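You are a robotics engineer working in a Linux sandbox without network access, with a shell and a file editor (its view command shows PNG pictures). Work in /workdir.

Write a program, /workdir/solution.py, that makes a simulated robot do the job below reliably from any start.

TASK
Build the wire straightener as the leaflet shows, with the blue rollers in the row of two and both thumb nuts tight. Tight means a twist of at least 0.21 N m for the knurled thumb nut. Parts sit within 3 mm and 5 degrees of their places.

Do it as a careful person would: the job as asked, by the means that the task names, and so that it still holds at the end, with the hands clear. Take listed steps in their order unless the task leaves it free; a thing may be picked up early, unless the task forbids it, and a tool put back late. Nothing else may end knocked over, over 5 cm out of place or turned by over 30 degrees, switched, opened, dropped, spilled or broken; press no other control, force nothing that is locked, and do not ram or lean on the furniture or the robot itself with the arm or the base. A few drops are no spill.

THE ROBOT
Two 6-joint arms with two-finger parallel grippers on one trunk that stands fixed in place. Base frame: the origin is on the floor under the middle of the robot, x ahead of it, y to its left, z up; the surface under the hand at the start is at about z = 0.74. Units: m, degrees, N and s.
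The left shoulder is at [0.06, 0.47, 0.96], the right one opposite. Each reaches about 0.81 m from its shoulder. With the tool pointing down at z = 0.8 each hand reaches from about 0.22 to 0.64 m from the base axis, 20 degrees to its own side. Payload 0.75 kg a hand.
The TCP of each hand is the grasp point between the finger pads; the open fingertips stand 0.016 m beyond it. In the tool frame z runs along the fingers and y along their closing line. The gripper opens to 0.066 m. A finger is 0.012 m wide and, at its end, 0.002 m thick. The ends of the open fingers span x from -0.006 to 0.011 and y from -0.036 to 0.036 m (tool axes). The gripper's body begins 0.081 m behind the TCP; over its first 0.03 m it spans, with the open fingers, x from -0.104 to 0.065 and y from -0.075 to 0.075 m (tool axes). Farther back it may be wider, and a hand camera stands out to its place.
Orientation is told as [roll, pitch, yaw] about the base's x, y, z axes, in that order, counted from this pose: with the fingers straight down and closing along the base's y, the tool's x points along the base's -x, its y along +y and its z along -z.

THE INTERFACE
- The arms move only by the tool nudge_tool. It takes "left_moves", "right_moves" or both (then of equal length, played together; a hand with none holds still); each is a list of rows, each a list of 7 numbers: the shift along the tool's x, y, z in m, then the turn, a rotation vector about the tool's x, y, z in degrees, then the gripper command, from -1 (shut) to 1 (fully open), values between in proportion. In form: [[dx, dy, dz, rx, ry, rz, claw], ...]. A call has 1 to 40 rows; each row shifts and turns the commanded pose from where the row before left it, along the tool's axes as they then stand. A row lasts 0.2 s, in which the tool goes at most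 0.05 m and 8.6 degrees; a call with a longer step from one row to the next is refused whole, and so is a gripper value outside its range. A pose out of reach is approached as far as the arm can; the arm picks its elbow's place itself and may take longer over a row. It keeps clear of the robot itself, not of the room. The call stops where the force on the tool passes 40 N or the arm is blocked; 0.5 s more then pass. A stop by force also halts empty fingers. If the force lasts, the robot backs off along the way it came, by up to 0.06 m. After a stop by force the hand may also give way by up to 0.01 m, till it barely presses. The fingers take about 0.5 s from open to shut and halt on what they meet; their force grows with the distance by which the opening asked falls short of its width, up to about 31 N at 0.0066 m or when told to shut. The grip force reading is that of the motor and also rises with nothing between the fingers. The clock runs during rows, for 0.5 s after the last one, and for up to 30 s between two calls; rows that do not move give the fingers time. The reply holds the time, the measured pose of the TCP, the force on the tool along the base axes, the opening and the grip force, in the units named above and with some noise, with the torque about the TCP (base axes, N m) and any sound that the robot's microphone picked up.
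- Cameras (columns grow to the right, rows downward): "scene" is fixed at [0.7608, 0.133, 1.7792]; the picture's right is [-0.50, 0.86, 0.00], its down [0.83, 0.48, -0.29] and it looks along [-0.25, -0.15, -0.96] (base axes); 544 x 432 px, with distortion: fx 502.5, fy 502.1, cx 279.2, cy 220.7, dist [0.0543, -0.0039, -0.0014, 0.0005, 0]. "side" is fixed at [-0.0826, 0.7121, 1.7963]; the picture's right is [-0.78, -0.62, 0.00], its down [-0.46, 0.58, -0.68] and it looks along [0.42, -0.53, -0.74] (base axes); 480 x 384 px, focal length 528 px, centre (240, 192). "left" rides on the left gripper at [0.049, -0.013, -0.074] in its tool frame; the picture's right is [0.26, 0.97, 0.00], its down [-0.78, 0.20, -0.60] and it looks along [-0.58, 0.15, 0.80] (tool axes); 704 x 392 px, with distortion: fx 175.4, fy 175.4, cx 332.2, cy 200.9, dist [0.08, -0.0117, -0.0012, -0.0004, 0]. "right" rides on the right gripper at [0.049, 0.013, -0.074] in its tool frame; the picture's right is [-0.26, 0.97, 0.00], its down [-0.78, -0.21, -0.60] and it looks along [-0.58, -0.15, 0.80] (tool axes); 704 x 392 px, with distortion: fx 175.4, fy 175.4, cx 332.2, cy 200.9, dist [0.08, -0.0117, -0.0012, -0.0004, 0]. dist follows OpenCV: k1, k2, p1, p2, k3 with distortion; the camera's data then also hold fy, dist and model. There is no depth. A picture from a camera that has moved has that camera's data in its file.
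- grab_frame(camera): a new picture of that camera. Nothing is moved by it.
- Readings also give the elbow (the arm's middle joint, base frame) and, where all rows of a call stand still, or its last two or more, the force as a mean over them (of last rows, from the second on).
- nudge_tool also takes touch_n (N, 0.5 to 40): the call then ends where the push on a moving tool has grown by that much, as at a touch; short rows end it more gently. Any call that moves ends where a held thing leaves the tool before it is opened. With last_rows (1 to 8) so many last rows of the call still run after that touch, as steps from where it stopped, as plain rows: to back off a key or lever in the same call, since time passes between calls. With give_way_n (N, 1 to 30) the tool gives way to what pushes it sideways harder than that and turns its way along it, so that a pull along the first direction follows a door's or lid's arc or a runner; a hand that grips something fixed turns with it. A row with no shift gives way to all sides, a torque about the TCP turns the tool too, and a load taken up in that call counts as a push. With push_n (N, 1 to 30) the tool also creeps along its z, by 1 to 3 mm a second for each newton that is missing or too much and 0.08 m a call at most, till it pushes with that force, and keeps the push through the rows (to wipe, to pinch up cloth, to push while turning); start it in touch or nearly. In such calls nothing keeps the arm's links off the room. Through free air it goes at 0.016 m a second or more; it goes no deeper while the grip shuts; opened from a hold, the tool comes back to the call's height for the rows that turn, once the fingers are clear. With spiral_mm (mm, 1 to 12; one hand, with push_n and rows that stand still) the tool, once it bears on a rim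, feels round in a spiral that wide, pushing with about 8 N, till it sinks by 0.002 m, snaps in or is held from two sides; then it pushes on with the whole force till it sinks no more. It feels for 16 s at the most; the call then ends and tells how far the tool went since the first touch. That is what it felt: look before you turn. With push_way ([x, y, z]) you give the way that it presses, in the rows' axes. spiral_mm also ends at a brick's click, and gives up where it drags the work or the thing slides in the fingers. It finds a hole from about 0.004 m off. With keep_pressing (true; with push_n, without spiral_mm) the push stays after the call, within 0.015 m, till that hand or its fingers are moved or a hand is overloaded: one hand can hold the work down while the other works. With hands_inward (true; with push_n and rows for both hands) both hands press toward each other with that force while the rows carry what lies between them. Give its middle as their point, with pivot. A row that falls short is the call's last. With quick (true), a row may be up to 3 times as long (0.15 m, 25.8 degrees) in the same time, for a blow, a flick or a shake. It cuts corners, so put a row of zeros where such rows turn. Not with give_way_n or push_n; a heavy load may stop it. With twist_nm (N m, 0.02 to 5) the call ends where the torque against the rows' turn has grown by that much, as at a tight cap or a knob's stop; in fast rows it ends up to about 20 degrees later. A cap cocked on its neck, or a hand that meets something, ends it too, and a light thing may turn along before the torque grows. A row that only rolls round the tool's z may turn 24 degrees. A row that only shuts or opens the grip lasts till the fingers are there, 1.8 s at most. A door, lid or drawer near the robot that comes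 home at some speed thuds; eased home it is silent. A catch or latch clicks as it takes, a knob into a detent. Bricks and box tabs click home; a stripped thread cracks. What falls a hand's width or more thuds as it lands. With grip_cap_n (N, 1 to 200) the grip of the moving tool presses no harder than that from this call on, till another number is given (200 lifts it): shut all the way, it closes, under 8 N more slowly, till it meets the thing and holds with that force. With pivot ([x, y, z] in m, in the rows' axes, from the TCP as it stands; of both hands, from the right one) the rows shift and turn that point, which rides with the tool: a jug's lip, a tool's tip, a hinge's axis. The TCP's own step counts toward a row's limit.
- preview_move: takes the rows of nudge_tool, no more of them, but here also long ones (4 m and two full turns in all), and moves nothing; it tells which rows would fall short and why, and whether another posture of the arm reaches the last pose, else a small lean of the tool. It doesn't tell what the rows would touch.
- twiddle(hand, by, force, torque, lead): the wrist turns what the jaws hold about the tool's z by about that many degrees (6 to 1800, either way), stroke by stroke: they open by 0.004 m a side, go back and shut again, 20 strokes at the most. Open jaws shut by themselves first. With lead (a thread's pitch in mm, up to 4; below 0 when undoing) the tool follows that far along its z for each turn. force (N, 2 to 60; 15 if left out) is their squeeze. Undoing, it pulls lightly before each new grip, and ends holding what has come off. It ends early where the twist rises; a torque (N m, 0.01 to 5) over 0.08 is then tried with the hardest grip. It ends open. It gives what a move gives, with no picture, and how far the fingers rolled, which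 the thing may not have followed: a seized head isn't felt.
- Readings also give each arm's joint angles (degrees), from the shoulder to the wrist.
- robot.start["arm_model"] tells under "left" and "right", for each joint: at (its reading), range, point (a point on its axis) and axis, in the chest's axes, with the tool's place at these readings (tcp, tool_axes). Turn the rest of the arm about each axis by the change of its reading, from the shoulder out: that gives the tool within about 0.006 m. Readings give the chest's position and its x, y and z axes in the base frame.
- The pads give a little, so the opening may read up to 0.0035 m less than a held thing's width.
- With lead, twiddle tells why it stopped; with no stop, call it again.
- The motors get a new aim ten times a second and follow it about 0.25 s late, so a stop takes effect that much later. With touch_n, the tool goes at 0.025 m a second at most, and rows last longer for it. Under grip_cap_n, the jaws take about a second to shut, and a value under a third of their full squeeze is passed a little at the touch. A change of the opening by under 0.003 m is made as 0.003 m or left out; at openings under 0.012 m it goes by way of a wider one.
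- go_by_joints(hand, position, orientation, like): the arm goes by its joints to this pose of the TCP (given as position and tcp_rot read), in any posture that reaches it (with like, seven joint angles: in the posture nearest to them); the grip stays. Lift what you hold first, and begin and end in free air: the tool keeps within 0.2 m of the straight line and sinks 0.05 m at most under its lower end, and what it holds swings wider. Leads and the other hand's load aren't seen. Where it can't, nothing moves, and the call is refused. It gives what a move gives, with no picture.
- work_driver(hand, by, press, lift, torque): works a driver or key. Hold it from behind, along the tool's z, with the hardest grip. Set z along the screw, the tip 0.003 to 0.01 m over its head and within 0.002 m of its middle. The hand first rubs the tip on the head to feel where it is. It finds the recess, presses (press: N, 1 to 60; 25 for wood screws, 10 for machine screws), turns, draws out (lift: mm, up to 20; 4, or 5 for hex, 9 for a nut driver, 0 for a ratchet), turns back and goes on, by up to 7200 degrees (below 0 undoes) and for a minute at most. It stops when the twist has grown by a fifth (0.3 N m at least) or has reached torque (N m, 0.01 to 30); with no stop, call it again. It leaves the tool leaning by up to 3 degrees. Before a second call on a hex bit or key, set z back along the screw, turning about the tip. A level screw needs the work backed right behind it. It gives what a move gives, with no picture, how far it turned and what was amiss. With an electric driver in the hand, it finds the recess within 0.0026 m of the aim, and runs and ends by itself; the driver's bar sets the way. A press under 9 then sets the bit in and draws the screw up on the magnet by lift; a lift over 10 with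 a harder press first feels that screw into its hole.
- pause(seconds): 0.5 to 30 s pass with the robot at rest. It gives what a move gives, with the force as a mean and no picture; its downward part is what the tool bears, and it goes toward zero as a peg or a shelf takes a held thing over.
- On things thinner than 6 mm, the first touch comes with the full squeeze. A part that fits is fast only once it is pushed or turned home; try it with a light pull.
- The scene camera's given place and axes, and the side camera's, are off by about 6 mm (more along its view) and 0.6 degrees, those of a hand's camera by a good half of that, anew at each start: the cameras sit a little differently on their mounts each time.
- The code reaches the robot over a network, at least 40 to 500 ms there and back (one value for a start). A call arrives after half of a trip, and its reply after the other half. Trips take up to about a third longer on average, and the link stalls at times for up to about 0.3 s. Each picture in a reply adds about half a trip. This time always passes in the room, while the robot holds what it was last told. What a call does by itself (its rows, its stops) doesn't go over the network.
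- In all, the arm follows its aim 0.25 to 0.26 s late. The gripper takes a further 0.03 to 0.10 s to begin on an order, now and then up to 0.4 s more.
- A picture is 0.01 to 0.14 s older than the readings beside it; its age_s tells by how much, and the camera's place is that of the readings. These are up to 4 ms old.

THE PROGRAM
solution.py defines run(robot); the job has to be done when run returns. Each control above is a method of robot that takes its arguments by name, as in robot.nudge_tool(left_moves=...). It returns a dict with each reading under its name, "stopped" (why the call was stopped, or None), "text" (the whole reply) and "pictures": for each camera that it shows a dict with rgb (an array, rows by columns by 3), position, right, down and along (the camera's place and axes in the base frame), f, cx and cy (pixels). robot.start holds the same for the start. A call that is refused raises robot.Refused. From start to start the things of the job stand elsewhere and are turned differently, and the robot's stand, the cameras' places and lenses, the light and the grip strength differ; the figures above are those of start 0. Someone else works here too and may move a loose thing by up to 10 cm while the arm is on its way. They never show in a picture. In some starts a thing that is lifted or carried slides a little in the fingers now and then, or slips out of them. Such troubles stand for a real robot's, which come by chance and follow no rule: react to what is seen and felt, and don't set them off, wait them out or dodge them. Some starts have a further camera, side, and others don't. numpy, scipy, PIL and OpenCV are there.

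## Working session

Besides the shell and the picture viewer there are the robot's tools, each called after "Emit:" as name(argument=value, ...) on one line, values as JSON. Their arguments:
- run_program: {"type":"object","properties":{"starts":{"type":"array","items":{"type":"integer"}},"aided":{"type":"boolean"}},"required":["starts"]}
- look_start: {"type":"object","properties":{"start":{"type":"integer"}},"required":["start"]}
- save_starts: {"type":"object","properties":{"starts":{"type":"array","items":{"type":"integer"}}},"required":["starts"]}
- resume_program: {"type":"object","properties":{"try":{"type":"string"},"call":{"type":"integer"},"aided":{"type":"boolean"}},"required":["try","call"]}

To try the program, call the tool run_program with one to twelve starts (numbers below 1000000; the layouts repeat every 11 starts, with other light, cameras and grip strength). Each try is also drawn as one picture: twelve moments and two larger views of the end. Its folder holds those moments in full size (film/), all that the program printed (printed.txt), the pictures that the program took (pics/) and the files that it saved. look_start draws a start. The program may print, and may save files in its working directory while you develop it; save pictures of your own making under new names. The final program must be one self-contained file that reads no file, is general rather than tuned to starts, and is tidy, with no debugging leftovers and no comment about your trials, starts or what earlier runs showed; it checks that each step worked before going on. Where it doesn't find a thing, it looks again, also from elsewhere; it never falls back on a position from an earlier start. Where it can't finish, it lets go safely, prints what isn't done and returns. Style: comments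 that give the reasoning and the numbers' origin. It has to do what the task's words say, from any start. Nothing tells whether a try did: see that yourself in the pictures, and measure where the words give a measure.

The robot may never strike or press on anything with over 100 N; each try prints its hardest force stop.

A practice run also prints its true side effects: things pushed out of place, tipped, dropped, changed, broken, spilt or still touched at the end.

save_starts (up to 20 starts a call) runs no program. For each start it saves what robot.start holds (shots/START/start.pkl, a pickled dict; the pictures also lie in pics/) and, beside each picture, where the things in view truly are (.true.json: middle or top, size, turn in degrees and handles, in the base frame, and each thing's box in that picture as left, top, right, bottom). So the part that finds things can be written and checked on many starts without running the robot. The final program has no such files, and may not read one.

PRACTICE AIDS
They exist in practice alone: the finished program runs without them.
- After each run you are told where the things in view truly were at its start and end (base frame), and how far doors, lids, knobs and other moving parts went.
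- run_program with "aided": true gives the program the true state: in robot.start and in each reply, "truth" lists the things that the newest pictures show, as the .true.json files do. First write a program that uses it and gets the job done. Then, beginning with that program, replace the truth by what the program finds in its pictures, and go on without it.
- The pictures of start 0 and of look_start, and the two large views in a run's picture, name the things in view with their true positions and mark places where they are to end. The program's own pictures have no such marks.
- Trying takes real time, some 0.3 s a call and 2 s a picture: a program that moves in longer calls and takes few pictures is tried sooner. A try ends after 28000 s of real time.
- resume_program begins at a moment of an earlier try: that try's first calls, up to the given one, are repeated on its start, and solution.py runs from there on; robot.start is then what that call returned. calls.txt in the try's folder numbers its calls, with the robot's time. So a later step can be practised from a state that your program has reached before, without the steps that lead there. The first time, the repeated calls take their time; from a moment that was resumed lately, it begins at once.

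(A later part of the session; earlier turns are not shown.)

```bash
cd /workdir/dev; cat src/g_job.py
```

```text
# ============================================================================ the job

COUNT = {'blue': 2, 'bush': 5, 'nut': 2, 'white': 3, 'axle': 5}     # the easiest to tell apart come first
CRUISE = 0.815                          # the lowest point of hand and load in travel: over the posts and nuts


class Trouble(Exception):
    """A step can't be done."""


class Workplace:
    """The two arms and what is known of the table."""

    def __init__(self, robot):
        self.robot, self.cal = robot, Calibration()
        self.arms = {side: Arm(robot, side, self.cal) for side in SIGN}
        self.fixtures = [PLATFORM]      # things to keep off
        self.loose = []                 # parts on the table and trays
        self.fitted = []                # parts on the base, told in its frame
        self.fetched = dict.fromkeys(NAME, False)       # the kinds that have been in the fingers
        self.false_finds = {kind: [] for kind in COUNT}

    @property
    def base(self):
        return self.cal.mark('base')

    @property
    def posts(self):
        return [Thing('post', p) for p in self.base.world(POSTS)]

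    @property
    def trays(self):
        return [self.cal.mark(side) for side in SIGN]

    @property
    def built(self):
        base = self.base
        return [part.carried(base.p, base.R) for part in self.fitted]

    @property
    def covered(self):
        return any(part.kind == 'plate' for part in self.fitted)

    def things(self, but=None):
        return [thing for thing in self.fixtures + self.trays + [self.base] + self.built + self.loose if thing is not but]

    def hiding(self, p, but=None):
        """The things near p that may hide something there."""
        return [thing for thing in self.things(but) if thing not in self.fixtures[:2] and thing.distance(p) < 0.06]

    # ------------------------------------------------------------------------ travel

    def cruising(self, arm, q):
        """The joint angles q, raised if need be to the cruising height."""
        p, R = self.cal.tool(arm.side, q)
        low = TABLE + clearances([(p, R)], arm.gap, [], arm.held)[0]
        return q if low >= CRUISE else self.cal.joints(arm.side, p + (CRUISE - low) * EZ, R)

    def travel(self, arm, p, R):
        """Straight up, across by the joints, and straight down to the pose."""
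        for other in self.arms.values():
            if other is not arm:
                self.park(other)
        self.go(arm, self.cal.joints(arm.side, p, R))

    def park(self, arm):
        q = joints_for(arm.side, np.array([0.28, -0.47 * SIGN[arm.side], 0.99]), tool_axes(0, 0))
        if abs(arm.q - q).max() > 0.2:
            self.go(arm, q)

    def go(self, arm, goal):
        for _ in range(3):
            arm.play(self.route(arm, goal))
            if abs(arm.q - goal).max() < rad(2.5):
                return
        raise Miss('the arm did not get there', self.cal.tool(arm.side, goal)[0])

    def route(self, arm, goal):
        def leg(a, b, step):
            poses = [chain(arm.side, a + (b - a) * t)[:2] for t in np.linspace(0, 1, 7)]
            rows = max(max(norm(p1 - p0) / step, norm(turn_of(R0.T @ R1)) / rad(7.5))
                       for (p0, R0), (p1, R1) in zip(poses, poses[1:]))
            return [a + (b - a) * t for t in eased(int(6 * rows) + 1)] if rows > 0.01 else []

        def vertical(a, b):
            (p0, R), (p1, _) = self.cal.tool(arm.side, a), self.cal.tool(arm.side, b)
            count = int(norm(p1 - p0) / 0.02 + 0.9)
            return [self.cal.joints(arm.side, p0 + (p1 - p0) * t, R) for t in eased(count)]

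        start, end = self.cruising(arm, arm.q), self.cruising(arm, goal)
        middle, routes = (start + end) / 2, []
        # The way across bulges outward; where that meets something, draw the arm in and up on the way.
        for drawn_in in rad([0, 8, 16, 28]):
            bend = drawn_in * np.array([0, -1, 0.6, 0, 0.4, 0])
            across = leg(start, middle + bend, 0.042) + leg(middle + bend, end, 0.042) if drawn_in else leg(start, end, 0.042)
            across = [self.cruising(arm, q) for q in across]
            poses = [self.cal.tool(arm.side, q) for q in across[1:-2]]
            room = clearances(poses, arm.gap, self.fixtures, arm.held).min() if poses else 1
            routes.append((room, across))
            if room > 0.012:
                break
        across = max(routes, key=lambda route: route[0])[1]
        return vertical(arm.q, start) + across + vertical(end, goal) or [goal]

    # ------------------------------------------------------------------------ looking

    def viewpoint(self, side, target, distance, way=0, lean=0, roll=0):
        """A free tool pose whose camera has the target ahead along the fingers, nearest to the angles asked."""
        options = []
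        for more_lean, more_way in lattice([0, 8, 16, 24, 32, 40, -10], [0, -20, 20, -45, 45]).reshape(-1, 2):
            R = tool_axes(bearing(side, target) + rad(way + more_way), rad(lean + more_lean), rad(roll))
            p = target - R @ (MOUNT[side][0] + distance * EZ)
            options.append((reach_cost(side, p, R, 0) + (more_lean / 25) ** 2 + (more_way / 50) ** 2, p, R))
        for cost, p, R in sorted(options, key=lambda option: option[0]):
            if cost < np.inf and clearances([(p, R)], 0.066, self.things(), self.arms[side].held).min() > 0.015:
                return p, R
        return None

    def look_at(self, arm, target, distance, *angles):
        for farther in (0, 0.03, 0.07):
            pose = self.viewpoint(arm.side, target, distance + farther, *angles)
            if pose:
                self.travel(arm, *pose)
                return arm.look()
        return None

    def fit_mark(self, view, name, prior):
        mark, held = self.cal.mark(name), self.arms[view.side].held
        others = self.loose + self.built + ([held.carried(*view.tool)] if held else [])
        others = [thing for thing in others if mark.distance(thing.p) < 0.08]
        fit = locate(mark, [view], prior, others)
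        if name == 'base' and self.covered and fit.met < 25:
            # Where the plate hides the base it stands in for it, though it has 1 mm of play on the studs.
            cover = Thing('base', mark.p, mark.R, SHAPES['cover'])
            return locate(cover, [view], prior, [thing for thing in others if thing.kind == 'nut'])
        return fit

    def sight(self, view, name, either_way=False):
        """Fit a landmark in the view and learn from it. Gives it as this view has it, or None."""
        J, prior = self.cal.sighting(view.place(self.cal), name)
        fit = self.fit_mark(view, name, prior)
        if either_way:
            self.cal.half_turn(name)
            turned_round = self.fit_mark(view, name, prior)
            if turned_round.met > fit.met:
                fit = turned_round
            else:
                self.cal.half_turn(name)
        elif name == 'base' and self.fetched['axle'] and (fit.met < 0.7 * fit.shown or surprise(fit.x, prior) > 25):
            # The work on the base may have nudged it.
            wider = prior + spread(0.005, 0, 0, 3)
            nudged = self.fit_mark(view, name, wider)
            if nudged.met > max(0.7 * nudged.shown, fit.met * (0.9 if surprise(fit.x, prior) > 25 else 1.3)):
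                self.cal.loosen(name, 0.005, 3)
                fit, prior = nudged, wider
                self.note('nudged', fit.x[:3] * 1e3, deg(fit.x[5]))
        self.note('sight', name, fit.met, fit.shown, surprise(fit.x, prior), fit.x[:3] * 1e3)
        if fit.met < 25 or fit.met < 0.35 * fit.shown or surprise(fit.x, prior) > 40:
            return None
        seen = self.cal.mark(name).nudged(fit.x).inside(view.p, view.R)
        self.cal.update(J, prior, fit.x, fit.covariance)
        view.place(self.cal)
        return seen.carried(view.p, view.R)

    def note(self, *words):
        pass

    # ------------------------------------------------------------------------ surveying

    def overhead_views(self):
        """Sets of views of the whole table: by each fixed camera with the arms out of its way, then by the hands."""
        for arm in self.arms.values():
            self.park(arm)
        for camera in ('scene', 'side'):
            if camera in self.robot.start['pictures']:
                yield [View(self.robot.grab_frame(camera=camera)['pictures'][camera])]
        yield [view for arm in self.arms.values() for view in self.sweep(arm, 0.26)]

    def overview(self):
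        """Find the large things. Where one is there, its finder scores 0.7 to 0.9."""
        for views in self.overhead_views():
            leaflet = find_leaflet(views)
            trays = [find_tray(views, side, [leaflet]) for side in SIGN]
            base, plate = find_base(views, trays, [leaflet]), find_plate(views, [leaflet])
            self.note('overview', *[thing.score for thing in (leaflet, base, plate, *trays)])
            if all(thing.score > 0.5 for thing in (leaflet, base, plate, *trays)):
                self.fixtures, self.loose = [PLATFORM, leaflet] + find_cloth(views, [leaflet]), [plate]
                for name, mark in zip(self.cal.MARKS, [base] + trays):
                    self.cal.set_mark(name, mark, 0.012, 2)
                return
        raise Trouble('the base, the plate, the trays and the leaflet were not all found')

    def survey(self):
        """Calibrate both hands on the base, and find all the parts from close by."""
        for _ in range(3):
            self.overview()
            rough = self.base
            if len(self.calibrate(self.arms['right'])) > 2:
                break
        else:
            raise Trouble('the hand camera did not find the base')
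        # A fixed camera's error is much the same for all that it showed.
        shift = np.r_[self.base.p - rough.p, 0, 0, 0]
        self.fixtures[1:] = [thing.nudged(shift) for thing in self.fixtures[1:]]
        for side in SIGN:
            self.cal.set_mark(side, self.cal.mark(side).nudged(shift), 0.005, 1.5)
        self.add_plate(self.loose.pop().nudged(shift))
        views = {'right': self.sweep(self.arms['right'])}
        views['left'] = self.calibrate(self.arms['left']) + self.sweep(self.arms['left'])
        self.review(views)

    def review(self, views):
        leaflet = find_leaflet([view.place(self.cal) for side in SIGN for view in views[side]])
        if leaflet.score > 0.6:
            self.fixtures = [PLATFORM, leaflet] + (find_cloth(views['right'], [leaflet]) or self.fixtures[2:])
        for side in SIGN:
            self.recognise(views[side], TOP[..., 1] * SIGN[side] < 0.03, COUNT)

    def find_base_again(self):
        """Find the base from overhead and then from close by; once the red plate is on it, by that."""
        for views in self.overhead_views():
            hiding = self.fixtures[1:2]
            rough = find_plate(views, hiding, DECK + 0.03) if self.covered else find_base(views, self.trays, hiding)
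            self.note('base', rough.score, rough.p * 1e3, deg(azimuth(rough.R[:, 0])))
            if rough.score > 0.3 and self.covered:
                rough = self.measure_plate(rough.raised(DECK + SEATS['plate'][0] - rough.p[2]))
            if rough and rough.score > 0.3:
                self.cal.set_mark('base', rough, *((0.003, 1) if self.covered else (0.012, 2)))
                nearer = self.nearest_arm(rough.p)
                if len(self.calibrate(nearer)) > 2:
                    self.calibrate(next(arm for arm in self.arms.values() if arm is not nearer))
                    return
        raise Trouble('the base was not found')

    def measure_plate(self, rough):
        """The plate as two close views have it, or None if they don't bear it out."""
        views = self.look_from(self.nearest_arm(rough.p), rough.p, 0.18, (0, 20, 0), (30, 35, 40))
        # On its battens it lies level and at a known height; after a fall it may lie anyhow.
        for first in (spread(0.008, 0.001, 0.3, 2), spread(0.012, 0.012, 4, 3), spread(0.015, 0.02, 12, 5)) if views else ():
            plate = rough
            for prior in (first, spread(0.002, 0.002, 1, 1)):
                plate = right_way_round(plate.nudged(locate(plate, views, prior).x), views)
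            plate.score, plate.sure = sum(quality(plate, views)), True
            self.note('plate', plate.p * 1e3, deg(plate.tilt), plate.score)
            if plate.score > 1.5:
                return plate
        return None

    def add_plate(self, rough):
        plate = self.measure_plate(rough)
        self.loose += [plate] if plate else []
        return plate

    def nearest_arm(self, p):
        return self.arms['left' if p[1] > -0.02 else 'right']

    def look_from(self, arm, target, distance, *angles):
        views = [self.look_at(arm, target, distance, *each) for each in angles]
        return [view for view in views if view]

    def calibrate(self, arm):
        """Views of the base from well different angles tell the joints' errors apart."""
        views = []
        for angles in ((0, 15, 0), (25, 25, 60), (-30, 30, 50), (-25, 15, -55), (30, 35, -50)):
            view = self.look_at(arm, self.base.p, 0.2, *angles)
            if view and self.sight(view, 'base', either_way=not views and not self.covered):
                views.append(view)
        return views

    def sweep(self, arm, distance=0.21, shift=0.0):
        """Pictures of the arm's half of the table, each place from three or four sides."""
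        views, s = [], -SIGN[arm.side]
        for k, y in enumerate((0.03, 0.17, 0.31, 0.45)):
            for x in (0.36, 0.5, 0.64)[::1 if k % 2 else -1]:
                target = np.array([x - shift, s * (y - shift) - 0.02, TABLE])
                view = self.look_at(arm, target, distance)
                if view:
                    views.append(view)
                    if self.cal.mark(arm.side).distance(target) < 0.08:
                        self.sight(view, arm.side)
        return views

    def levels(self, kind, p, margin=0.015):
        """The heights on which a part near p may stand; an axle also in a tray's hole."""
        inner = max(min(np.array(thing.shape.boxes[0][:2]) - abs(thing.own(p)[:2])) for thing in self.trays + [self.base])
        # On an axle, a part sits round the pin and so 8.6 mm below the top.
        tops = [part.bounds[1][2] - 0.0086 * (part.kind == 'axle') for part in self.built
                if part.distance(np.r_[p[:2], part.p[2]]) < margin]
        in_hole = kind == 'axle' and inner > 0.005 and self.base.distance(np.r_[p[:2], DECK]) > 0.003
        return [level for level, may in ((TABLE, inner < margin), (DECK, inner > -margin), (max(tops, default=0), tops),
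                                         (DECK - 0.012, in_hole)) if may]

    def misfit(self, part):
        """By how much, beyond 2.5 mm, the part would hover, lean on nothing or be sunk into something."""
        hover = min(abs(part.foot - level) for level in self.levels(part.kind, part.p, 0.003 if part.upright else 0.02))
        caught = max(overlap(part, thing) for thing in self.posts + self.built)
        if part.kind == 'axle' and part.upright:
            return max(max(hover, caught + 0.002) - 0.0025, 0)
        solids = self.trays + [self.base, self.fixtures[1]]
        sunk = max(caught, *[overlap(part, thing) for thing in solids])
        tilt = deg(part.tilt) if part.kind not in SYMMETRIC else 90 - abs(90 - deg(part.tilt))
        if min(abs(tilt - resting) for resting in RESTING[part.kind]) > 12:
            sunk = max(sunk, min(0.008, *[-overlap(part, thing) for thing in solids + self.loose + self.built]))
        # Caught between the fitted parts, it may lodge at any height.
        return max(max(min(hover, -caught), sunk) - 0.0025, 0)

    def recognise(self, views, region, kinds):
        """Add the parts that the views show in that region of TOP to the loose ones."""
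        leaflet = self.fixtures[1]
        ahead = (TOP - leaflet.p) @ unit(leaflet.R[:, 0] * [1, 1, 0])
        region = region & (abs(TOP[..., 1]) < 0.57) & ((ahead < -0.006) | (abs(leaflet.own(TOP)[..., 1]) > 0.215))
        for cloth in self.fixtures[2:]:
            region[cloth.near(TOP + 0.745 * EZ, 0.001)] = False
        for view in views:
            view.place(self.cal).blanks = self.fixtures[1:] + self.posts
        heights = [0.748, 0.757, 0.768] + [0.792] * bool(self.fitted)       # on the table, leaning, on a tray, on the assembly
        for kind in kinds:
            # The base has the colour of axles and white rollers: there, try all places if one is lacking.
            on_base = region & self.base.near(TOP + DECK * EZ, 0.003) & (kind in ('axle', 'white'))
            for seed in seeds(kind, views, region & ~on_base, heights)[:2 * COUNT[kind] + 3]:
                self.consider(kind, seed, views)
            for seed in TOP[::7, ::7][on_base[::7, ::7]] if kind in self.lacking() and self.fetched[kind] else ():
                self.consider(kind, seed, views)
            # No more of a kind can be loose than are left to fit: the weakest finds are the false ones.
            found = sorted((part for part in self.loose if part.kind == kind), key=lambda part: -part.score)
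            spare = found[self.left_to_fit(kind):]
            self.loose = [part for part in self.loose if part not in spare]

    def consider(self, kind, seed, views):
        taken = [part for part in self.loose + self.built if part.score > 1.1 or part.kind in (kind, 'plate')]
        if any(part.distance(seed + z * EZ) < 0.004 for part in taken for z in (0.748, 0.766)):
            return
        others = [thing for thing in self.hiding(seed + DECK * EZ) if thing not in self.loose or thing.score > 1.1]
        levels = self.levels(kind, seed)
        near = best_views(seed + max(DECK, *levels) * EZ, views, others)
        if not near:
            return
        part = identify(kind, seed, near, levels, self.misfit, others)
        part.score -= 0.2 * any(norm(part.p - p) < 0.015 for p in self.false_finds[kind])
        rivals = [other for other in self.loose if other.kind != 'plate' and overlap(part, other) > 0.004]
        twin = any(other.kind == kind and overlap(part, other) > 0.0015 for other in self.built)
        good = part.score > 0.7 and not twin and all(part.score > other.score for other in rivals)
        if self.misfit(part) == 0:
            part = part.resting_on(min(self.levels(kind, part.p, 0.02), key=lambda level: abs(level - part.foot))).scored(part.score)
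        part.sure = part.upright and part.score > 1.1
        self.note('part', kind, good, part.p * 1e3, deg(part.tilt), part.score)
        if good:
            self.loose = [other for other in self.loose if other not in rivals] + [part]

    def left_to_fit(self, kind):
        return COUNT[kind] - sum(part.kind == kind for part in self.fitted)

    def lacking(self):
        return [kind for kind in COUNT if sum(part.kind == kind for part in self.loose) < self.left_to_fit(kind)]

    def seen_again(self, part, views):
        """The part as the views have it, near where it was, with its score."""
        others = self.hiding(part.p, but=part)
        for view in views:
            view.blanks = self.fixtures[1:]
        if part.kind == 'plate':
            prior = spread(0.003, 0.0015, 0.5, 1.5)
        else:
            prior = spread(0.004, 0.0007, 0.3, 0.3) if part.upright else spread(0.004, 0.001, 3, 7)
        seen = part.nudged(locate(part, views, prior, others).x)
        seen.score, seen.sure = credit(seen, views, others), part.sure
        self.note('again', part.kind, seen.p * 1e3, (seen.p - part.p) * 1e3, deg(seen.tilt), *quality(seen, views, others))
        return seen

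    def look_around(self, p, radius):
        """Bring what is known within `radius` of p up to date, from several sides."""
        arm, p = self.nearest_arm(p), np.r_[p[:2], 0.752]
        arm.open_to(0.066)
        if radius < 0.05:
            views = self.look_from(arm, p, 0.14, (-35, 30, -40), (0, 8, 0), (35, 30, 40))
        else:
            spots = [p] + list(p + 0.6 * radius * heading(np.arange(6) * np.pi / 3))
            views = [view for spot in spots for view in self.look_from(arm, np.r_[max(spot[0], 0.26), spot[1:]], 0.18, ())]
        for part in [part for part in self.loose if norm((part.p - p)[:2]) < radius]:
            near = best_views(part.p, views, self.hiding(part.p, but=part))
            if near and self.seen_again(part, near).score < 0.85:
                self.loose.remove(part)
        known = list(self.loose)
        if views:
            self.recognise(views, norm((TOP - p)[..., :2], axis=2) < radius, self.lacking())
        for part in self.loose:
            part.sure |= part not in known and (radius < 0.05 or part.score > 1.2)

    def search(self, kind):
        """Go over the whole table for parts of that kind, from other places each time."""
        if kind == 'plate':
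            for views in self.overhead_views():
                if self.add_plate(find_plate(views, self.fixtures[1:2])):
                    return
        for distance, shift in ((0.2, 0.07), (0.17, 0.035), (0.24, 0.1)) if kind != 'plate' else ():
            for side in list(SIGN)[::1 if kind in ('axle', 'bush') else -1]:
                self.arms[side].open_to(0.066)
                self.recognise(self.sweep(self.arms[side], distance, shift), TOP[..., 1] * SIGN[side] < 0.06, self.lacking())
                if any(part.kind == kind for part in self.loose):
                    return
        raise Trouble(f'no further {NAME[kind]} was found')
```

```bash
cd /workdir/dev; sed -n 1,300p src/h_build.py
```

```text
# ============================================================================ taking up and putting down

Plan = namedtuple('Plan', 'cost side hold part stance direct', defaults=(np.inf,) + (None,) * 5)
WIDE = 0.042                            # the opening round a post or nut: 7 mm to each side of the knurl
SPARE_ROOM = {'left': np.array([0.34, 0.22, TABLE]), 'right': np.array([0.34, -0.26, TABLE])}


class Handler(Workplace):
    """Takes parts up, puts them aside and tows the base."""

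    def seat_stance(self, side, hold, seat, things):
        if by_its_ends(hold) or abs(slant_of(hold)) > (4 if hold.kind == 'nut' else 66):
            return Stance()
        # Should the fingertips come down on the rollers first, the plate drops the last bit by itself.
        seat = seat.raised(0.005 if hold.kind == 'plate' else 0.002)
        return stance(side, hold, seat, width_of(hold) + 0.006, things, higher=0)

    def plan(self, parts, seat=None, ignoring=()):
        """The cheapest way to take one of the parts, for that seat or else to put it aside."""
        kind, best = parts[0].kind, Plan()
        things = [thing for thing in self.things() if thing not in ignoring]
        at_seat = [thing for thing in things if [thing] != parts]
        for skewed in (False, True):
            # Of the turned parts, only one that lies on its side can swing round between the fingers.
            these = [part for part in parts if not skewed or kind == 'plate' or abs(part.R[2, 2]) < 0.4]
            options = []
            for side, hold in itertools.product(SIGN, holds(kind, skewed) if these and best.cost == np.inf else ()):
                then = squeezed(hold)
                direct = self.seat_stance(side, then, seat, at_seat).cost if seat and not (skewed and kind == 'plate') else np.inf
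                # Held far from its middle, the plate would sag in the fingers.
                unsafe = (skew_of(hold) / 4) ** 2 + (norm(hold.p - PAD) / 0.02) ** 2 if kind == 'plate' else (skew_of(hold) / 20) ** 2
                onward = min(direct, detour_cost(then))
                options.append((onward + unsafe + (slant_of(then) / 90) ** 2, side, hold, onward == direct))
            for onward, side, hold, direct in sorted(options, key=lambda option: option[0]):
                for part in these if onward < best.cost else ():
                    pose = stance(side, hold, part, opening_for(hold), [thing for thing in things if thing is not part])
                    if onward + pose.cost < best.cost:
                        best = Plan(onward + pose.cost, side, hold, part, pose, direct)
        return best

    def doubt(self, part):
        """Forget the part and look closely at where it was."""
        self.loose.remove(part)
        if part.kind == 'plate':
            self.add_plate(part)
            return
        self.look_around(part.p, 0.03)
        if not any(norm(other.p - part.p) < 0.03 for other in self.loose if other.kind == part.kind):
            self.false_finds[part.kind].append(part.p)
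            if part.sure:               # it was there, so it has been moved
                self.look_around(part.p, 0.13)

    def take(self, parts, seat=None):
        """Take one of the parts up and give the plan for that; None if a closer look came first."""
        plan = self.plan(parts, seat)
        part = plan.part or min(parts, key=lambda part: part.sure)
        self.note('plan', part.kind, part.p * 1e3, deg(part.tilt), part.sure, plan.cost, plan.side, plan.hold and slant_of(plan.hold), plan.direct)
        if not part.sure:
            return self.doubt(part)
        if not plan.part:
            return self.make_room(parts)
        arm, opening = self.arms[plan.side], opening_for(plan.hold)
        arm.open_to(opening)
        self.travel(arm, plan.stance.p + 0.035 * EZ, plan.stance.R)
        # Seen from the posture of the grasp, the errors of the arm's model all but cancel.
        seen = self.seen_again(part, [arm.look()])
        if seen.score < 0.75:
            return self.doubt(part)
        self.loose[self.loose.index(part)] = seen
        pose = stance(arm.side, plan.hold, seen, opening, self.things(but=seen), [plan.stance.spin])
        if pose.cost == np.inf or norm(seen.p - part.p) > 0.008:
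            return None
        over = pose.p + 0.023 * EZ
        arm.play(arm.path_to(over, pose.R, 0.01) + arm.path_to(pose.p, pose.R, 0.007, (over, pose.R)))
        arm.settle(pose.p, pose.R, 0.0012, 4)
        hold = seen.inside(*arm.pose)
        arm.grip(0)
        self.note('gripped', arm.gap * 1e3, (hold.p - plan.hold.p) * 1e3)
        if not -0.0045 < arm.gap - width_of(plan.hold) < 0.007:
            arm.grip(opening)
            seen.sure = False
            raise Miss(f'the fingers missed the {NAME[part.kind]}', seen.p)
        arm.held, self.fetched[part.kind] = squeezed(hold), True
        self.loose.remove(seen)
        # Held squarely, a part reads up to 2 mm less than its width, never more.
        return plan._replace(direct=plan.direct and arm.gap < width_of(plan.hold) + 0.0012)

    def make_room(self, parts):
        """None of the parts can be taken: put aside the nearest neighbour that is in the way and can be."""
        others = [other for other in self.loose if other not in parts and other.kind != 'plate']
        near = sorted(others, key=lambda other: min(norm(other.p - part.p) for part in parts))[:4]
        for group in [[other] for other in near] + [near]:
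            if self.plan(parts, ignoring=group).part:
                for other in group:
                    if self.plan([other]).part:
                        return self.clear_away(other)
        for part in parts:
            part.sure = False
        raise Miss(f'the {NAME[parts[0].kind]} is out of reach', parts[0].p)

    def clear_away(self, part, keep_off=()):
        plan = self.take([part])
        if plan:
            self.put_aside(self.arms[plan.side], keep_off)

    def free_spots(self, side, keep_off):
        """Places on the bare table near the arm, the roomiest first."""
        spots = SPARE_ROOM[side] + lattice(np.arange(-0.06, 0.061, 0.03), np.arange(-0.18, 0.181, 0.03), [0.01]).reshape(-1, 3)
        room = np.min([thing.distance(spots) for thing in self.things() + list(keep_off)], 0)
        return spots[np.argsort(0.15 * norm(spots - SPARE_ROOM[side], axis=1) - np.minimum(room, 0.07))]

    def put_down_options(self, side, hold, spot):
        """The cost and tool pose of each way to put the part down there, and how it will then rest."""
        things, gap = self.things(), width_of(hold) + 0.008
        if stands_up(hold, slack=4):
            part = Thing(hold.kind, spot, rz(np.pi / 2)).resting_on(TABLE)
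            righted = hold.at(hold.p, ry(-rad(tilt_left(hold)) * (hold.kind != 'axle')) @ hold.R)
            pose = stance(side, righted, part.raised(0.003), gap, things, higher=0.02)
            yield pose.cost, pose, part
        elif hold.kind != 'plate':
            for way in rad(np.arange(0, 360, 20)):
                part = Thing(hold.kind, spot, rz(way) @ ry(rad(RESTING[hold.kind][1]))).resting_on(TABLE)
                pose = stance(side, hold, part.raised(0.003), gap, things, higher=0.02)
                # Lay it so that it can be stood up from the next hold.
                onward = [detour_cost(head_up(then)) + stance(side, then, part, opening_for(then), things).cost
                          for then in holds(hold.kind, False) if pose.cost < np.inf and stands_up(head_up(then))]
                yield pose.cost + min(onward + [20]), pose, part

    def put_aside(self, arm, keep_off=()):
        def lowered(p, R):
            """As far down as the part, or else a fingertip, lets the hand go."""
            return p - EZ * clearances([(p, R)], arm.gap, [], arm.held)[0]

        spots = self.free_spots(arm.side, keep_off)
        for spot in spots:
            cost, (*_, p, R), part = min(self.put_down_options(arm.side, arm.held, spot), key=lambda option: option[0])
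            if cost < np.inf and all(max(overlap(part, thing), overlap(thing, part)) < -0.005 for thing in self.things()):
                part.sure = part.kind != 'plate'
                break
        else:                           # there is no good way, so it may rest anyhow
            p, R = spots[0], upright_over(arm.side, spots[0], 0)
            part = arm.held.carried(p, R).resting_on(TABLE)
        self.travel(arm, lowered(p, R) + 0.028 * EZ, R)
        self.check_hold(arm, arm.look())
        p = lowered(p, R)
        arm.line(p, R, 0.006, touching=True)
        if lowered(*arm.pose)[2] < arm.pose[0][2] - 0.001:
            arm.line(p - 0.001 * EZ, R, 0.003, touching=True)
        self.loose.append(part.at(np.r_[arm.load.p[:2], part.p[2]], part.R))
        self.loose[-1].sure = part.sure
        self.note('aside', part.kind, self.loose[-1].p * 1e3, deg(arm.load.tilt), (arm.load.foot - TABLE) * 1e3, part.sure)
        arm.let_go()
        arm.line(p + 0.04 * EZ, R, 0.01)

    def check_hold(self, arm, view):
        """Measure how the part sits in the fingers, as it may have swung or slid down. Tells whether that is clear."""
        axes = np.kron(np.eye(2), view.tool[1])
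        usual = axes @ np.diag(np.r_[0.0015, 0.0006, 0.001, rad([0.7, 2, 0.7])] ** 2) @ axes.T
        slid = usual + spread(0, 0.003, 0, 0)
        load, fits = arm.held.carried(*view.tool), []
        # One picture hardly tells nearer from smaller, so a rarer cause has to fit better by a margin.
        for slide, prior, margin in [(0, usual, 0), (0, 9 * usual, 0.08)] + [(z, slid, 0.06) for z in (0.005, 0.01, 0.015)]:
            seen = load.raised(-slide)
            x = locate(seen, [view], prior).x
            edges = quality(seen.nudged(x), [view])[0]
            fits.append((edges - margin - 0.008 * min(surprise(x, prior), 15), edges, seen.nudged(x)))
            if fits[0][0] > 0.65:
                break
        _, edges, seen = max(fits, key=lambda fit: fit[0])
        hold = seen.inside(*view.tool)
        self.note('hold', edges, (hold.p - arm.held.p) * 1e3, deg(turn_of(hold.R @ arm.held.R.T)))
        if edges < 0.33:
            return False
        shift, arm.held = norm(hold.p - arm.held.p), hold
        # How far it has slid doesn't show from within 25 degrees of straight above.
        return shift < 0.005 or unit(view.p - seen.p)[2] < 0.9

    # ------------------------------------------------------------------------ towing

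    def plan_tow(self):
        """The best way to pull the base by one of its posts to where both hands can work on it."""
        base, options = self.base, []
        goals = lattice(np.arange(0.285, 0.48, 0.015), np.arange(-0.2, 0.08, 0.015), [DECK]).reshape(-1, 1, 1, 3)
        t, bows = np.linspace(0, 1, 17)[:, None], np.linspace(-1.2, 1.2, 7)[:, None, None]
        for end, post in enumerate(self.posts):
            chord = goals - post.p
            ways = (post.p + t * chord + t * (1 - t) * bows * np.cross(EZ, chord)).reshape(-1, len(t), 3)
            backs, steps = towed(unit(base.p - post.p), ways), np.diff(ways, axis=1)
            pushed = (unit(steps) * backs[:, 1:]).sum(2).max(1)         # a pushed trailer jackknifes
            costs = 4 * (awkwardness(ways[:, -1] + 0.094 * backs[:, -1], backs[:, -1]) ** 2).sum(0)
            costs += 3 * norm(steps, axis=2).sum(1)
            bent = 1 - (unit(steps[:, 0]) * unit(steps[:, -1])).sum(1)
            costs += np.where((pushed > 0.35) | (ways[..., 0].min(1) < 0.28), np.inf, bent / 2)
            options += [(costs[k], end, ways[k], backs[k]) for k in np.argsort(costs)[:150] if costs[k] < np.inf]
        outline, best = base.shape.skin[base.shape.skin[:, 2] == 0][::5] - 0.005 * EZ, (np.inf,)
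        parts = [part for part in self.loose if part.kind != 'plate']
        for cost, end, way, backs in sorted(options, key=lambda option: option[0]):
            if cost > best[0]:
                break
            poses = [base.at(p + 0.094 * back, rz(azimuth(back) + np.pi * end)) for p, back in zip(way[::2], backs[::2])]
            # What lies close by at the start is in the way only if the base comes closer still.
            swept = np.array([pose.world(outline) for pose in poses])
            for thing in self.trays + self.fixtures[1:2]:
                gaps = thing.distance(swept).min(1)
                cost += (max(min(gaps[0], 0.012) - gaps.min(), 0) / 0.008) ** 2
            gaps = np.array([pose.distance(np.reshape([np.r_[part.p[:2], 0.75] for part in parts], (-1, 3))) for pose in poses])
            in_the_way = [part for part, gap in zip(parts, gaps.T) if gap.min() < min(gap[0] - 0.004, part.shape.radius + 0.012)]
            cost += 1.2 * len(in_the_way)
            # With the plate on, the handle is what stands out of it: the stud or its nut.
            post = Thing('post', way[0] + 0.027 * self.covered * EZ, rz(azimuth(way[len(way) // 2] - way[0])))
            for side, slant in itertools.product(SIGN, (0, 15, 28)) if cost < best[0] else ():
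                # The pads' faces take the pull, so the fingers close along it.
                pose = stance(side, across('post', slant), post, WIDE, self.things(), rad([90, 70, 110, -90, -70, -110]))
                if pose.cost < np.inf:
                    # The shoulder stalls where the pull has a lever of about 0.6 m round it.
                    lever = abs(np.cross(way[1:] - SHOULDER[side], unit(np.diff(way, axis=0)))[:, 2]).max()
                    total = cost + pose.cost / 2 + reach_cost(side, pose.p + way[-1] - way[0], pose.R) + (max(lever - 0.4, 0) / 0.12) ** 2
                    if total < best[0]:
                        best = total, self.arms[side], pose, way, poses, in_the_way
        if best[0] == np.inf:
            raise Trouble('the base cannot be brought within reach')
        self.note('tow', best[0], best[1].side, best[3][0] * 1e3, best[3][-1] * 1e3, best[4][-1].p * 1e3, deg(azimuth(best[4][-1].R[:, 0])), awkwardness(best[4][-1].p, best[4][-1].R[:, 0]), [part.kind for part in best[5]])
        return best[1:]

    def tow(self, arm, pose, way):
        arm.open_to(WIDE)
        self.travel(arm, pose.p + 0.05 * EZ, pose.R)
        base = self.sight(arm.look(), 'base')
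        if not base:
            return
        error = min(base.world(POSTS) - way[0], key=norm)
        points = pose.p + way - way[0] + error * np.linspace(1, 0, len(way))[:, None]
        arm.line(points[0], pose.R, 0.012)
        arm.grip(0)
        # Under the base's drag the soft joints trail by several degrees: lead them by what they trail.
        lead, aim = np.zeros(6), arm.q
        for point in np.r_[points[1:], points[-1:]]:
            goal = self.cal.joints(arm.side, point, pose.R)
            p, R = chain(arm.side, goal + lead)[:2]
            last, aim = aim, joints_for(arm.side, np.maximum(p, [NEAREST_X, -1, 0]), R)
            if arm.gap < 0.003 or not arm.play([(last + aim) / 2, aim], touching=True):
                break
            lead = aim - goal + 0.6 * (goal - arm.q)
            self.note('towing', (arm.pose[0] - point) * 1e3, deg(lead), arm.gap * 1e3)
        arm.let_go(WIDE)

    def bring_base_near(self):
        """Where it starts, neither hand can stand upright over both posts, as turning a nut needs."""
        arm, pose, way, poses, in_the_way = self.plan_tow()
        if in_the_way:
            return self.clear_away(in_the_way[0], poses)
        self.tow(arm, pose, way)
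        self.find_base_again()


# ============================================================================ building

# The height of each part's middle over the base's top, and the heights over that seat at which
# its bore or pin meets a rim on the way down.
SEATS = {'axle': (0.0105, (0.012,)), 'bush': (0.014, (0.029, 0.02)), 'white': (0.015, (0.026, 0.017)),
         'blue': (0.015, (0.026, 0.017)), 'plate': (0.0275, (0.0175, 0.009)), 'nut': (0.038, (0.011,))}
UNDER = {'axle': (), 'bush': ('axle',), 'white': ('bush',), 'blue': ('bush',), 'plate': ('white', 'blue'), 'nut': ()}
# The leaflet's steps.
STEPS = [('axle', HOLES), ('bush', HOLES), ('white', HOLES[:3]), ('blue', HOLES[3:]), ('plate', np.zeros((1, 3))), ('nut', POSTS)]
# Side steps for feeling a part onto its place: a sunflower pattern out to 4.5 mm along the camera's
# line of sight, where a picture tells least, and to 2.5 mm across it.
SIDE_STEPS = np.sqrt(np.arange(16))[:, None] * heading(np.pi + 2.4 * np.arange(-1, 15)) * [0.00115, 0.00065, 0]
SWING = 140                             # degrees to each side that the wrist rolls when it turns a nut
PITCH = 0.00125                         # of the M8 studs
TESTED = 0.23                           # N m: a tenth over the twist asked for; the pads slip from about 0.25 on


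class Builder(Handler):
    """Goes through the leaflet's steps."""

    def __init__(self, robot):
        super().__init__(robot)
        self.to_tighten = []            # the fitted nuts that have yet to pass a twist test
        self.tested = []                # those that have passed one, and need no more running down
        self.in_hand = None             # the nut that the fingers stand round
        self.to_look_at = []            # spots where something went wrong
        self.to_check = []              # seats that may not be as they are thought to be

    def open_places(self):
        """The places of the first unfinished step, the farthest from the hand first so that it never reaches over a part."""
        for kind, spots in STEPS:
            done = [part.p for part in self.fitted if part.kind == kind]
            places = [Thing(kind, spot + SEATS[kind][0] * EZ) for spot in spots if all(norm((p - spot)[:2]) > 0.01 for p in done)]
            if places:
                shoulder = SHOULDER['left' if kind in ('axle', 'bush') else 'right']
                return sorted(places, key=lambda place: -norm(self.base.world(place.p) - shoulder))
        return []

    def build(self):
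        most, idle = 0, 0
        while self.open_places() or self.to_tighten:
            self.note('checkpoint')
            try:
                self.next_move()
            except Miss as miss:
```

```bash
cd /workdir/dev; sed -n 301,600p src/h_build.py; cat src/i_run.py
```

```text
                self.note('MISS', miss, miss.where * 1e3)
                self.to_look_at.append(miss.where)
                if not any(arm.held for arm in self.arms.values()):     # it may have dropped on a seat
                    self.to_check += self.places_near(miss.where, 0.025)
            most, idle = max(most, len(self.fitted)), 0 if len(self.fitted) > most else idle + 1
            if idle > 30:
                raise Trouble('30 moves in a row brought no further part into its place')

    def next_move(self):
        laden = [arm for arm in self.arms.values() if arm.held]
        if laden:
            self.put_aside(laden[0])
        elif self.to_check:
            self.audit(self.to_check.pop())
        elif self.to_look_at:
            self.look_around(self.to_look_at.pop(), 0.12)
        elif awkwardness(self.base.p, self.base.R[:, 0]).max() > 1:
            self.bring_base_near()
        elif self.to_tighten:
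            self.screw_down(self.to_tighten[0])
        else:
            self.fit(self.open_places()[0])

    def finish(self):
        """Put down whatever is still held, take the hands away and tell what is left to do."""
        for arm in self.arms.values():
            try:
                if arm.held:
                    self.put_aside(arm)
                self.park(arm)
            except (Trouble, Miss, self.robot.Refused) as trouble:
                print(f'The {arm.side} hand was not cleared: {trouble}.')
        left = {kind: len(spots) - sum(part.kind == kind for part in self.fitted) for kind, spots in STEPS}
        undone = [f'fitting {count} x {NAME[kind]}' for kind, count in left.items() if count]
        undone += ['tightening a thumb nut'] * bool(self.to_tighten)
        print(f'Not done: {", ".join(undone)}.' if undone else 'The straightener is built and both thumb nuts are tight.')

    def places_near(self, p, within):
        return [place for place in self.open_places() if norm((self.base.world(place.p) - p)[:2]) < within]

    def fit(self, place):
        """One move toward getting a part of that kind to its place."""
        # What has fallen on the base has to come off it first; but a nut on a post may be in its thread.
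        strays = [part for part in self.loose if self.base.distance(np.r_[part.p[:2], 0.75]) < 0.01 and part.p[2] > DECK]
        if strays and strays[0].kind != place.kind:
            return self.clear_away(strays[0])
        if strays and place.kind == 'nut' and any(self.check_place(each) for each in self.places_near(strays[0].p, 0.008)):
            return
        parts = strays[:1] or [part for part in self.loose if part.kind == place.kind]
        if not parts:
            # One that was not seen on its seat may be there all the same.
            if not any(self.check_place(each) for each in self.open_places()):
                self.search(place.kind)
            return
        plan = self.take(parts, place.carried(self.base.p, self.base.R))
        if plan and plan.direct:
            self.insert(self.arms[plan.side], place)

    def peep(self, arm, p, R):
        """The side step from the tool pose p, R that lets the camera see past a held plate or nut."""
        steps = {'plate': [(0, -0.055 * SIGN[arm.side], 0), (0, 0.075 * SIGN[arm.side], 0)],
                 'nut': [(-0.03, 0, 0), (-0.015, 0.025, 0), (-0.015, -0.025, 0)]}.get(arm.held.kind, [])
        steps = [R @ step * [1, 1, 0] for step in steps]
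        return next((step for step in steps if reach_cost(arm.side, p + step, R, 0) < np.inf), np.zeros(3))

    def line_up(self, arm, place):
        """Hover by the place until one picture has both the held part and the base where they should be.

        Gives the seat and the tool's axes for it, or None if the base has gone.
        """
        above = (SEATS[place.kind][1][0] + 0.012) * EZ
        seat = place.carried(self.base.p, self.base.R)
        pose = self.seat_stance(arm.side, arm.held, seat, self.things())
        if pose.cost == np.inf:
            raise Miss(f'the {NAME[place.kind]} lies badly in the fingers', seat.p)
        R = upright_over(arm.side, seat.p, -SWING) if place.kind == 'nut' else pose.R
        step = self.peep(arm, seat.p + above - R @ arm.held.p, R)
        self.travel(arm, seat.p + above + step - R @ arm.held.p, R)
        for _ in range(4):
            view = arm.look()
            clear = self.check_hold(arm, view)
            hidden = len(visible_edges(self.base, view, self.built + [arm.load])[0]) < 40
            base = self.sight(view, 'base') or (self.base if hidden else None)
            if not base:
                self.put_aside(arm)
                return self.find_base_again()
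            if not clear or self.seat_stance(arm.side, arm.held, seat, self.things()).cost == np.inf:
                raise Miss(f'the {NAME[place.kind]} has slid in the fingers', seat.p)
            seat = place.carried(base.p, base.R)
            if place.kind == 'plate':
                R = seat.R @ arm.held.R.T
            elif place.kind != 'nut':
                R = turn_onto(R @ arm.held.R[:, 2], EZ) @ R
            self.note('hover', (arm.load.p - seat.p - above - step) * 1e3, deg(arm.load.tilt))
            if norm(arm.load.p - seat.p - above - step) < 0.008 and norm(turn_of(R @ arm.pose[1].T)) < rad(4):
                break
            arm.line(seat.p + above + step - R @ arm.held.p, R, 0.008)
        if step.any():
            arm.line(seat.p + above - R @ arm.held.p, R, 0.012)
        return seat, R

    def press(self, arm, p, R, rim, depth=0.011):
        """Bring the held part exactly over p, 3 mm above the rim, and aim `depth` below that. Gives its height over p.

        On the rim the soft joints of an outstretched arm make 11 mm about 10 N: enough to slide in over a chamfer.
        """
        over = p + (rim + 0.003) * EZ - R @ arm.held.p
        arm.line(over, R, 0.005)
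        arm.settle(over, R, 0.0007)
        before = arm.load.p - p  # dev
        arm.line(over - (0.003 + depth) * EZ, R, 0.003, touching=True)
        self.note('peck', rim * 1e3, before * 1e3, (arm.load.p - p) * 1e3)
        return arm.load.p[2] - p[2]

    def lower(self, arm, seat, R, tries):
        """Feel the part down past each rim, a step aside each time it stays on one."""
        line_of_sight = rz(azimuth(R @ (arm.held.p - MOUNT[arm.side][0])))
        for rim in SEATS[seat.kind][1]:
            if not any(self.press(arm, seat.p + line_of_sight @ step, R, rim) < rim - 0.005 for step in SIDE_STEPS[:tries]):
                return False
        for deeper in (0.003, 0.007, 0.011):
            arm.line(np.r_[arm.load.p[:2], seat.p[2] - deeper] - R @ arm.held.p, R, 0.004, touching=True)
            self.note('down', (arm.load.p - seat.p) * 1e3)
            if arm.load.p[2] - seat.p[2] < 0.0015:
                break
        return True

    def insert(self, arm, place):
        for tries in (8, 16):
            lined_up = self.line_up(arm, place)
            if not lined_up:
                return
            if self.start_nut(arm, *lined_up) if place.kind == 'nut' else self.lower(arm, *lined_up, tries):
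                break
        else:
            self.to_check.append(place)
            raise Miss(f'the {NAME[place.kind]} did not go on', lined_up[0].p)
        arm.let_go()
        p, R = arm.pose
        arm.line(p + 0.05 * EZ, R, 0.012)
        if not self.take_stock(arm, place):
            raise Miss(f'the {NAME[place.kind]} is not on its seat', lined_up[0].p)

    def on_seat(self, place, base, views):
        """The part as the views have it on or over its seat in that base, with its score, and by how much it is too high."""
        seat, others = place.carried(base.p, base.R), [base] * (place.kind != 'axle')
        others += [part.carried(base.p, base.R) for part in self.fitted if norm(part.p - place.p) > 0]
        raised = [seat.raised(z) for z in np.arange(0, SEATS[place.kind][1][0] + 0.002, 0.002)]
        moves = np.pad(lattice(*[np.linspace(-0.001, 0.001, 3)] * 2).reshape(-1, 2), ((0, 0), (0, 4)))
        part = max(raised, key=lambda part: match(part, views, moves, 0.8, others, 29).max())
        part = part.nudged(fit_edges(part, views, spread(0.0006, 0.001, 1, 0.3), [2, 2], others).x)
        self.note('seated', part.kind, (part.p - seat.p) * 1e3, deg(part.tilt), *quality(part, views, others))
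        return part.scored(quality(part, views, others)[0]), part.p[2] - seat.p[2]

    def inspect(self, arm, place, expected=True):
        """The part on or over that seat, or None, and by how much it is too high.

        It looks from three sides, unless the part is expected and looks well from where the hand is.
        """
        # Half way between how well the edges fit a part that is there and an empty seat; steel on the base shows least.
        enough = 0.33 if place.kind == 'axle' else 0.52
        view = arm.look()
        base = expected and self.sight(view, 'base')
        if base:
            part, high = self.on_seat(place, base, [view])
            if part.score > enough + 0.05 and (high < 0.004 or place.kind == 'nut'):
                return part, high
        for lost in (False, True):
            if lost:
                self.find_base_again()
            views = self.look_from(arm, self.base.world(place.p), 0.15, (-35, 30, -40), (0, 35, 0), (35, 30, 40))
            if any([self.sight(view, 'base') for view in views]):
                break
        part, high = self.on_seat(place, self.base, [each.place(self.cal) for each in views or [view]])
        return part if part.score > enough else None, high

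    def take_stock(self, arm, place, expected=True):
        """Count a part as fitted if the pictures have it on that seat; stuck higher up, it is loose. Gives the part."""
        part, high = self.inspect(arm, place, expected)
        self.fitted = [other for other in self.fitted if norm(other.p - place.p) > 0]
        if part and (high < 0.004 or place.kind == 'nut'):
            self.fitted.append(place)
            self.loose = [other for other in self.loose if norm(other.p - part.p) > 0.008]
        elif part:
            part.score, part.sure = part.score + 1, True
            self.loose = [other for other in self.loose if norm(other.p - part.p) > 0.008] + [part]
        if place.kind == 'nut':
            # Drawing one end of the plate down may ease the other, so the first nut is tested again.
            self.to_tighten = [other for other in self.fitted[::-1] if other.kind == 'nut']
        return part

    def check_place(self, place):
        arm = self.nearest_arm(self.base.p)
        arm.open_to(0.066)
        return self.take_stock(arm, place, expected=False)

    def audit(self, place):
        """A seat that gave trouble may be taken already, or what belongs under it may be out of place."""
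        if not self.check_place(place):
            for part in list(self.fitted):
                if part.kind in UNDER[place.kind] and (place.kind == 'plate' or norm((part.p - place.p)[:2]) < 0.01):
                    self.check_place(part)

    # ------------------------------------------------------------------------ the nuts

    def start_nut(self, arm, seat, R):
        """Press the nut on the stud's point and turn it, so that the thread has it when it is let go."""
        rim = SEATS['nut'][1][0]
        # Near its shoulder the arm is stiffer, by the square of the lever, and would push the nut up through the fingers.
        depth = 0.011 * min(norm((seat.p - SHOULDER[arm.side])[:2]) / 0.54, 1) ** 2
        for step in SIDE_STEPS[:6]:
            self.press(arm, seat.p + step, R, rim, depth)
            arm.roll(2 * SWING, 10, twist_nm=0.15)
            self.note('started', (arm.load.p - seat.p) * 1e3, arm.held.p * 1e3, depth * 1e3, arm.stopped[:60])
            # The chamfers and that much of a turn let it down by over 3 mm.
            if arm.load.p[2] - seat.p[2] < rim - 0.0015:
                return True
            arm.roll(-SWING - arm.wrist, 15)
        return False

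    def reach_for_nut(self, arm, place):
        """Look at the nut on that seat and bring the open fingers round it. Gives it."""
        seat = place.carried(self.base.p, self.base.R)
        arm.open_to(WIDE)
        self.travel(arm, seat.p + 0.055 * EZ, upright_over(arm.side, seat.p, 0))
        nut, _ = self.inspect(arm, place)
        if not nut:
            self.to_check.append(place)
            raise Miss('the thumb nut did not stay on its post', seat.p)
        R = upright_over(arm.side, nut.p, 0)
        self.travel(arm, nut.p + 0.03 * EZ, R)
        arm.line(nut.p - R @ PAD, R, 0.008)
        return nut

    def stroke(self, arm, place, start, angle, step, **stop):
        """Grip the nut with the wrist at `start` degrees, turn it and let go. Tells whether `stop` ended the turn.

        The fingertips reach 2 mm past the knurl. It lies 2 mm off the wrist's axis toward the pads' middle,
        since a slipping hand rolls off it to the side that it began on.
        """
        nut, grasp = self.in_hand or self.reach_for_nut(arm, place), np.array([0.002, 0, 0.0135])
        arm.settle(nut.p - arm.pose[1] @ grasp, arm.pose[1], 0.004, 1)
        arm.roll(start - arm.wrist, 23)
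        R = upright_over(arm.side, nut.p, start)
        arm.line(nut.p - R @ grasp, R, 0.008)
        arm.settle(nut.p - R @ grasp, R, 0.001, 4)
        arm.grip(0, grip_cap_n=28)      # with a harder grip the whole base would turn before the pads slip
        if abs(arm.gap - GRIP['nut'][0]) > 0.005:
            arm.grip(WIDE)
            raise Miss('the thumb nut was not between the fingers', nut.p)
        began = arm.pose[0]
        reached = arm.roll(angle, step, **stop)
        self.note('stroke', stop, reached, arm.wrist - start, (began - nut.p + R @ grasp) @ R * 1e3, (arm.pose[0] - began) @ R * 1e3, arm.gap * 1e3, self.robot.last[arm.side + '_torque'][2], self.robot.last[arm.side + '_grip_force'])
        # A hand that has strayed by 5 mm may have taken the base along, and has to look again.
        drop = np.clip(self.base.own(nut.p)[2] - place.p[2], 0, PITCH * (arm.wrist - start) / 360)
        self.in_hand = nut.raised(-drop) if norm(arm.pose[0] - began) < 0.005 else None
        arm.let_go(WIDE)
        return reached

    def screw_down(self, place):
        """Run the nut down in long strokes, then tighten it in short ones until the pads slip on it."""
        seat, self.in_hand = place.carried(self.base.p, self.base.R), None
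        arm = min(self.arms.values(), key=lambda arm: (arm.side == 'left')
                  + reach_cost(arm.side, seat.p + 0.013 * EZ, upright_over(arm.side, seat.p, -SWING), 0.04))
        # The 8 mm of thread take seven such strokes.
        for _ in range(0 if place in self.tested else 10):
            if self.stroke(arm, place, -SWING, 2 * SWING, 15, twist_nm=0.12):
                break
        # How much the pads hold depends on how they meet the knurl, so each stroke begins at another angle.
        starts = itertools.count(-60, 10)
        tight = any(self.stroke(arm, place, next(starts), 30, 2, twist_nm=TESTED) for _ in range(8))
        # A stop makes the wrist spring back a little: end on strokes without one.
        for _ in range(4):
            self.stroke(arm, place, next(starts), 35, 3)
        arm.line(arm.pose[0] + 0.045 * EZ, arm.pose[1], 0.012)
        nut, high = self.inspect(arm, place)
        if tight and nut and high < 0.004:
            self.to_tighten.remove(place)
            self.tested.append(place)


def run(robot):
    builder = Builder(robot)
    try:
        builder.survey()
        builder.build()
    except (Trouble, Miss, robot.Refused) as trouble:
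        print(f'Stopped: {trouble}.')
    builder.finish()
```

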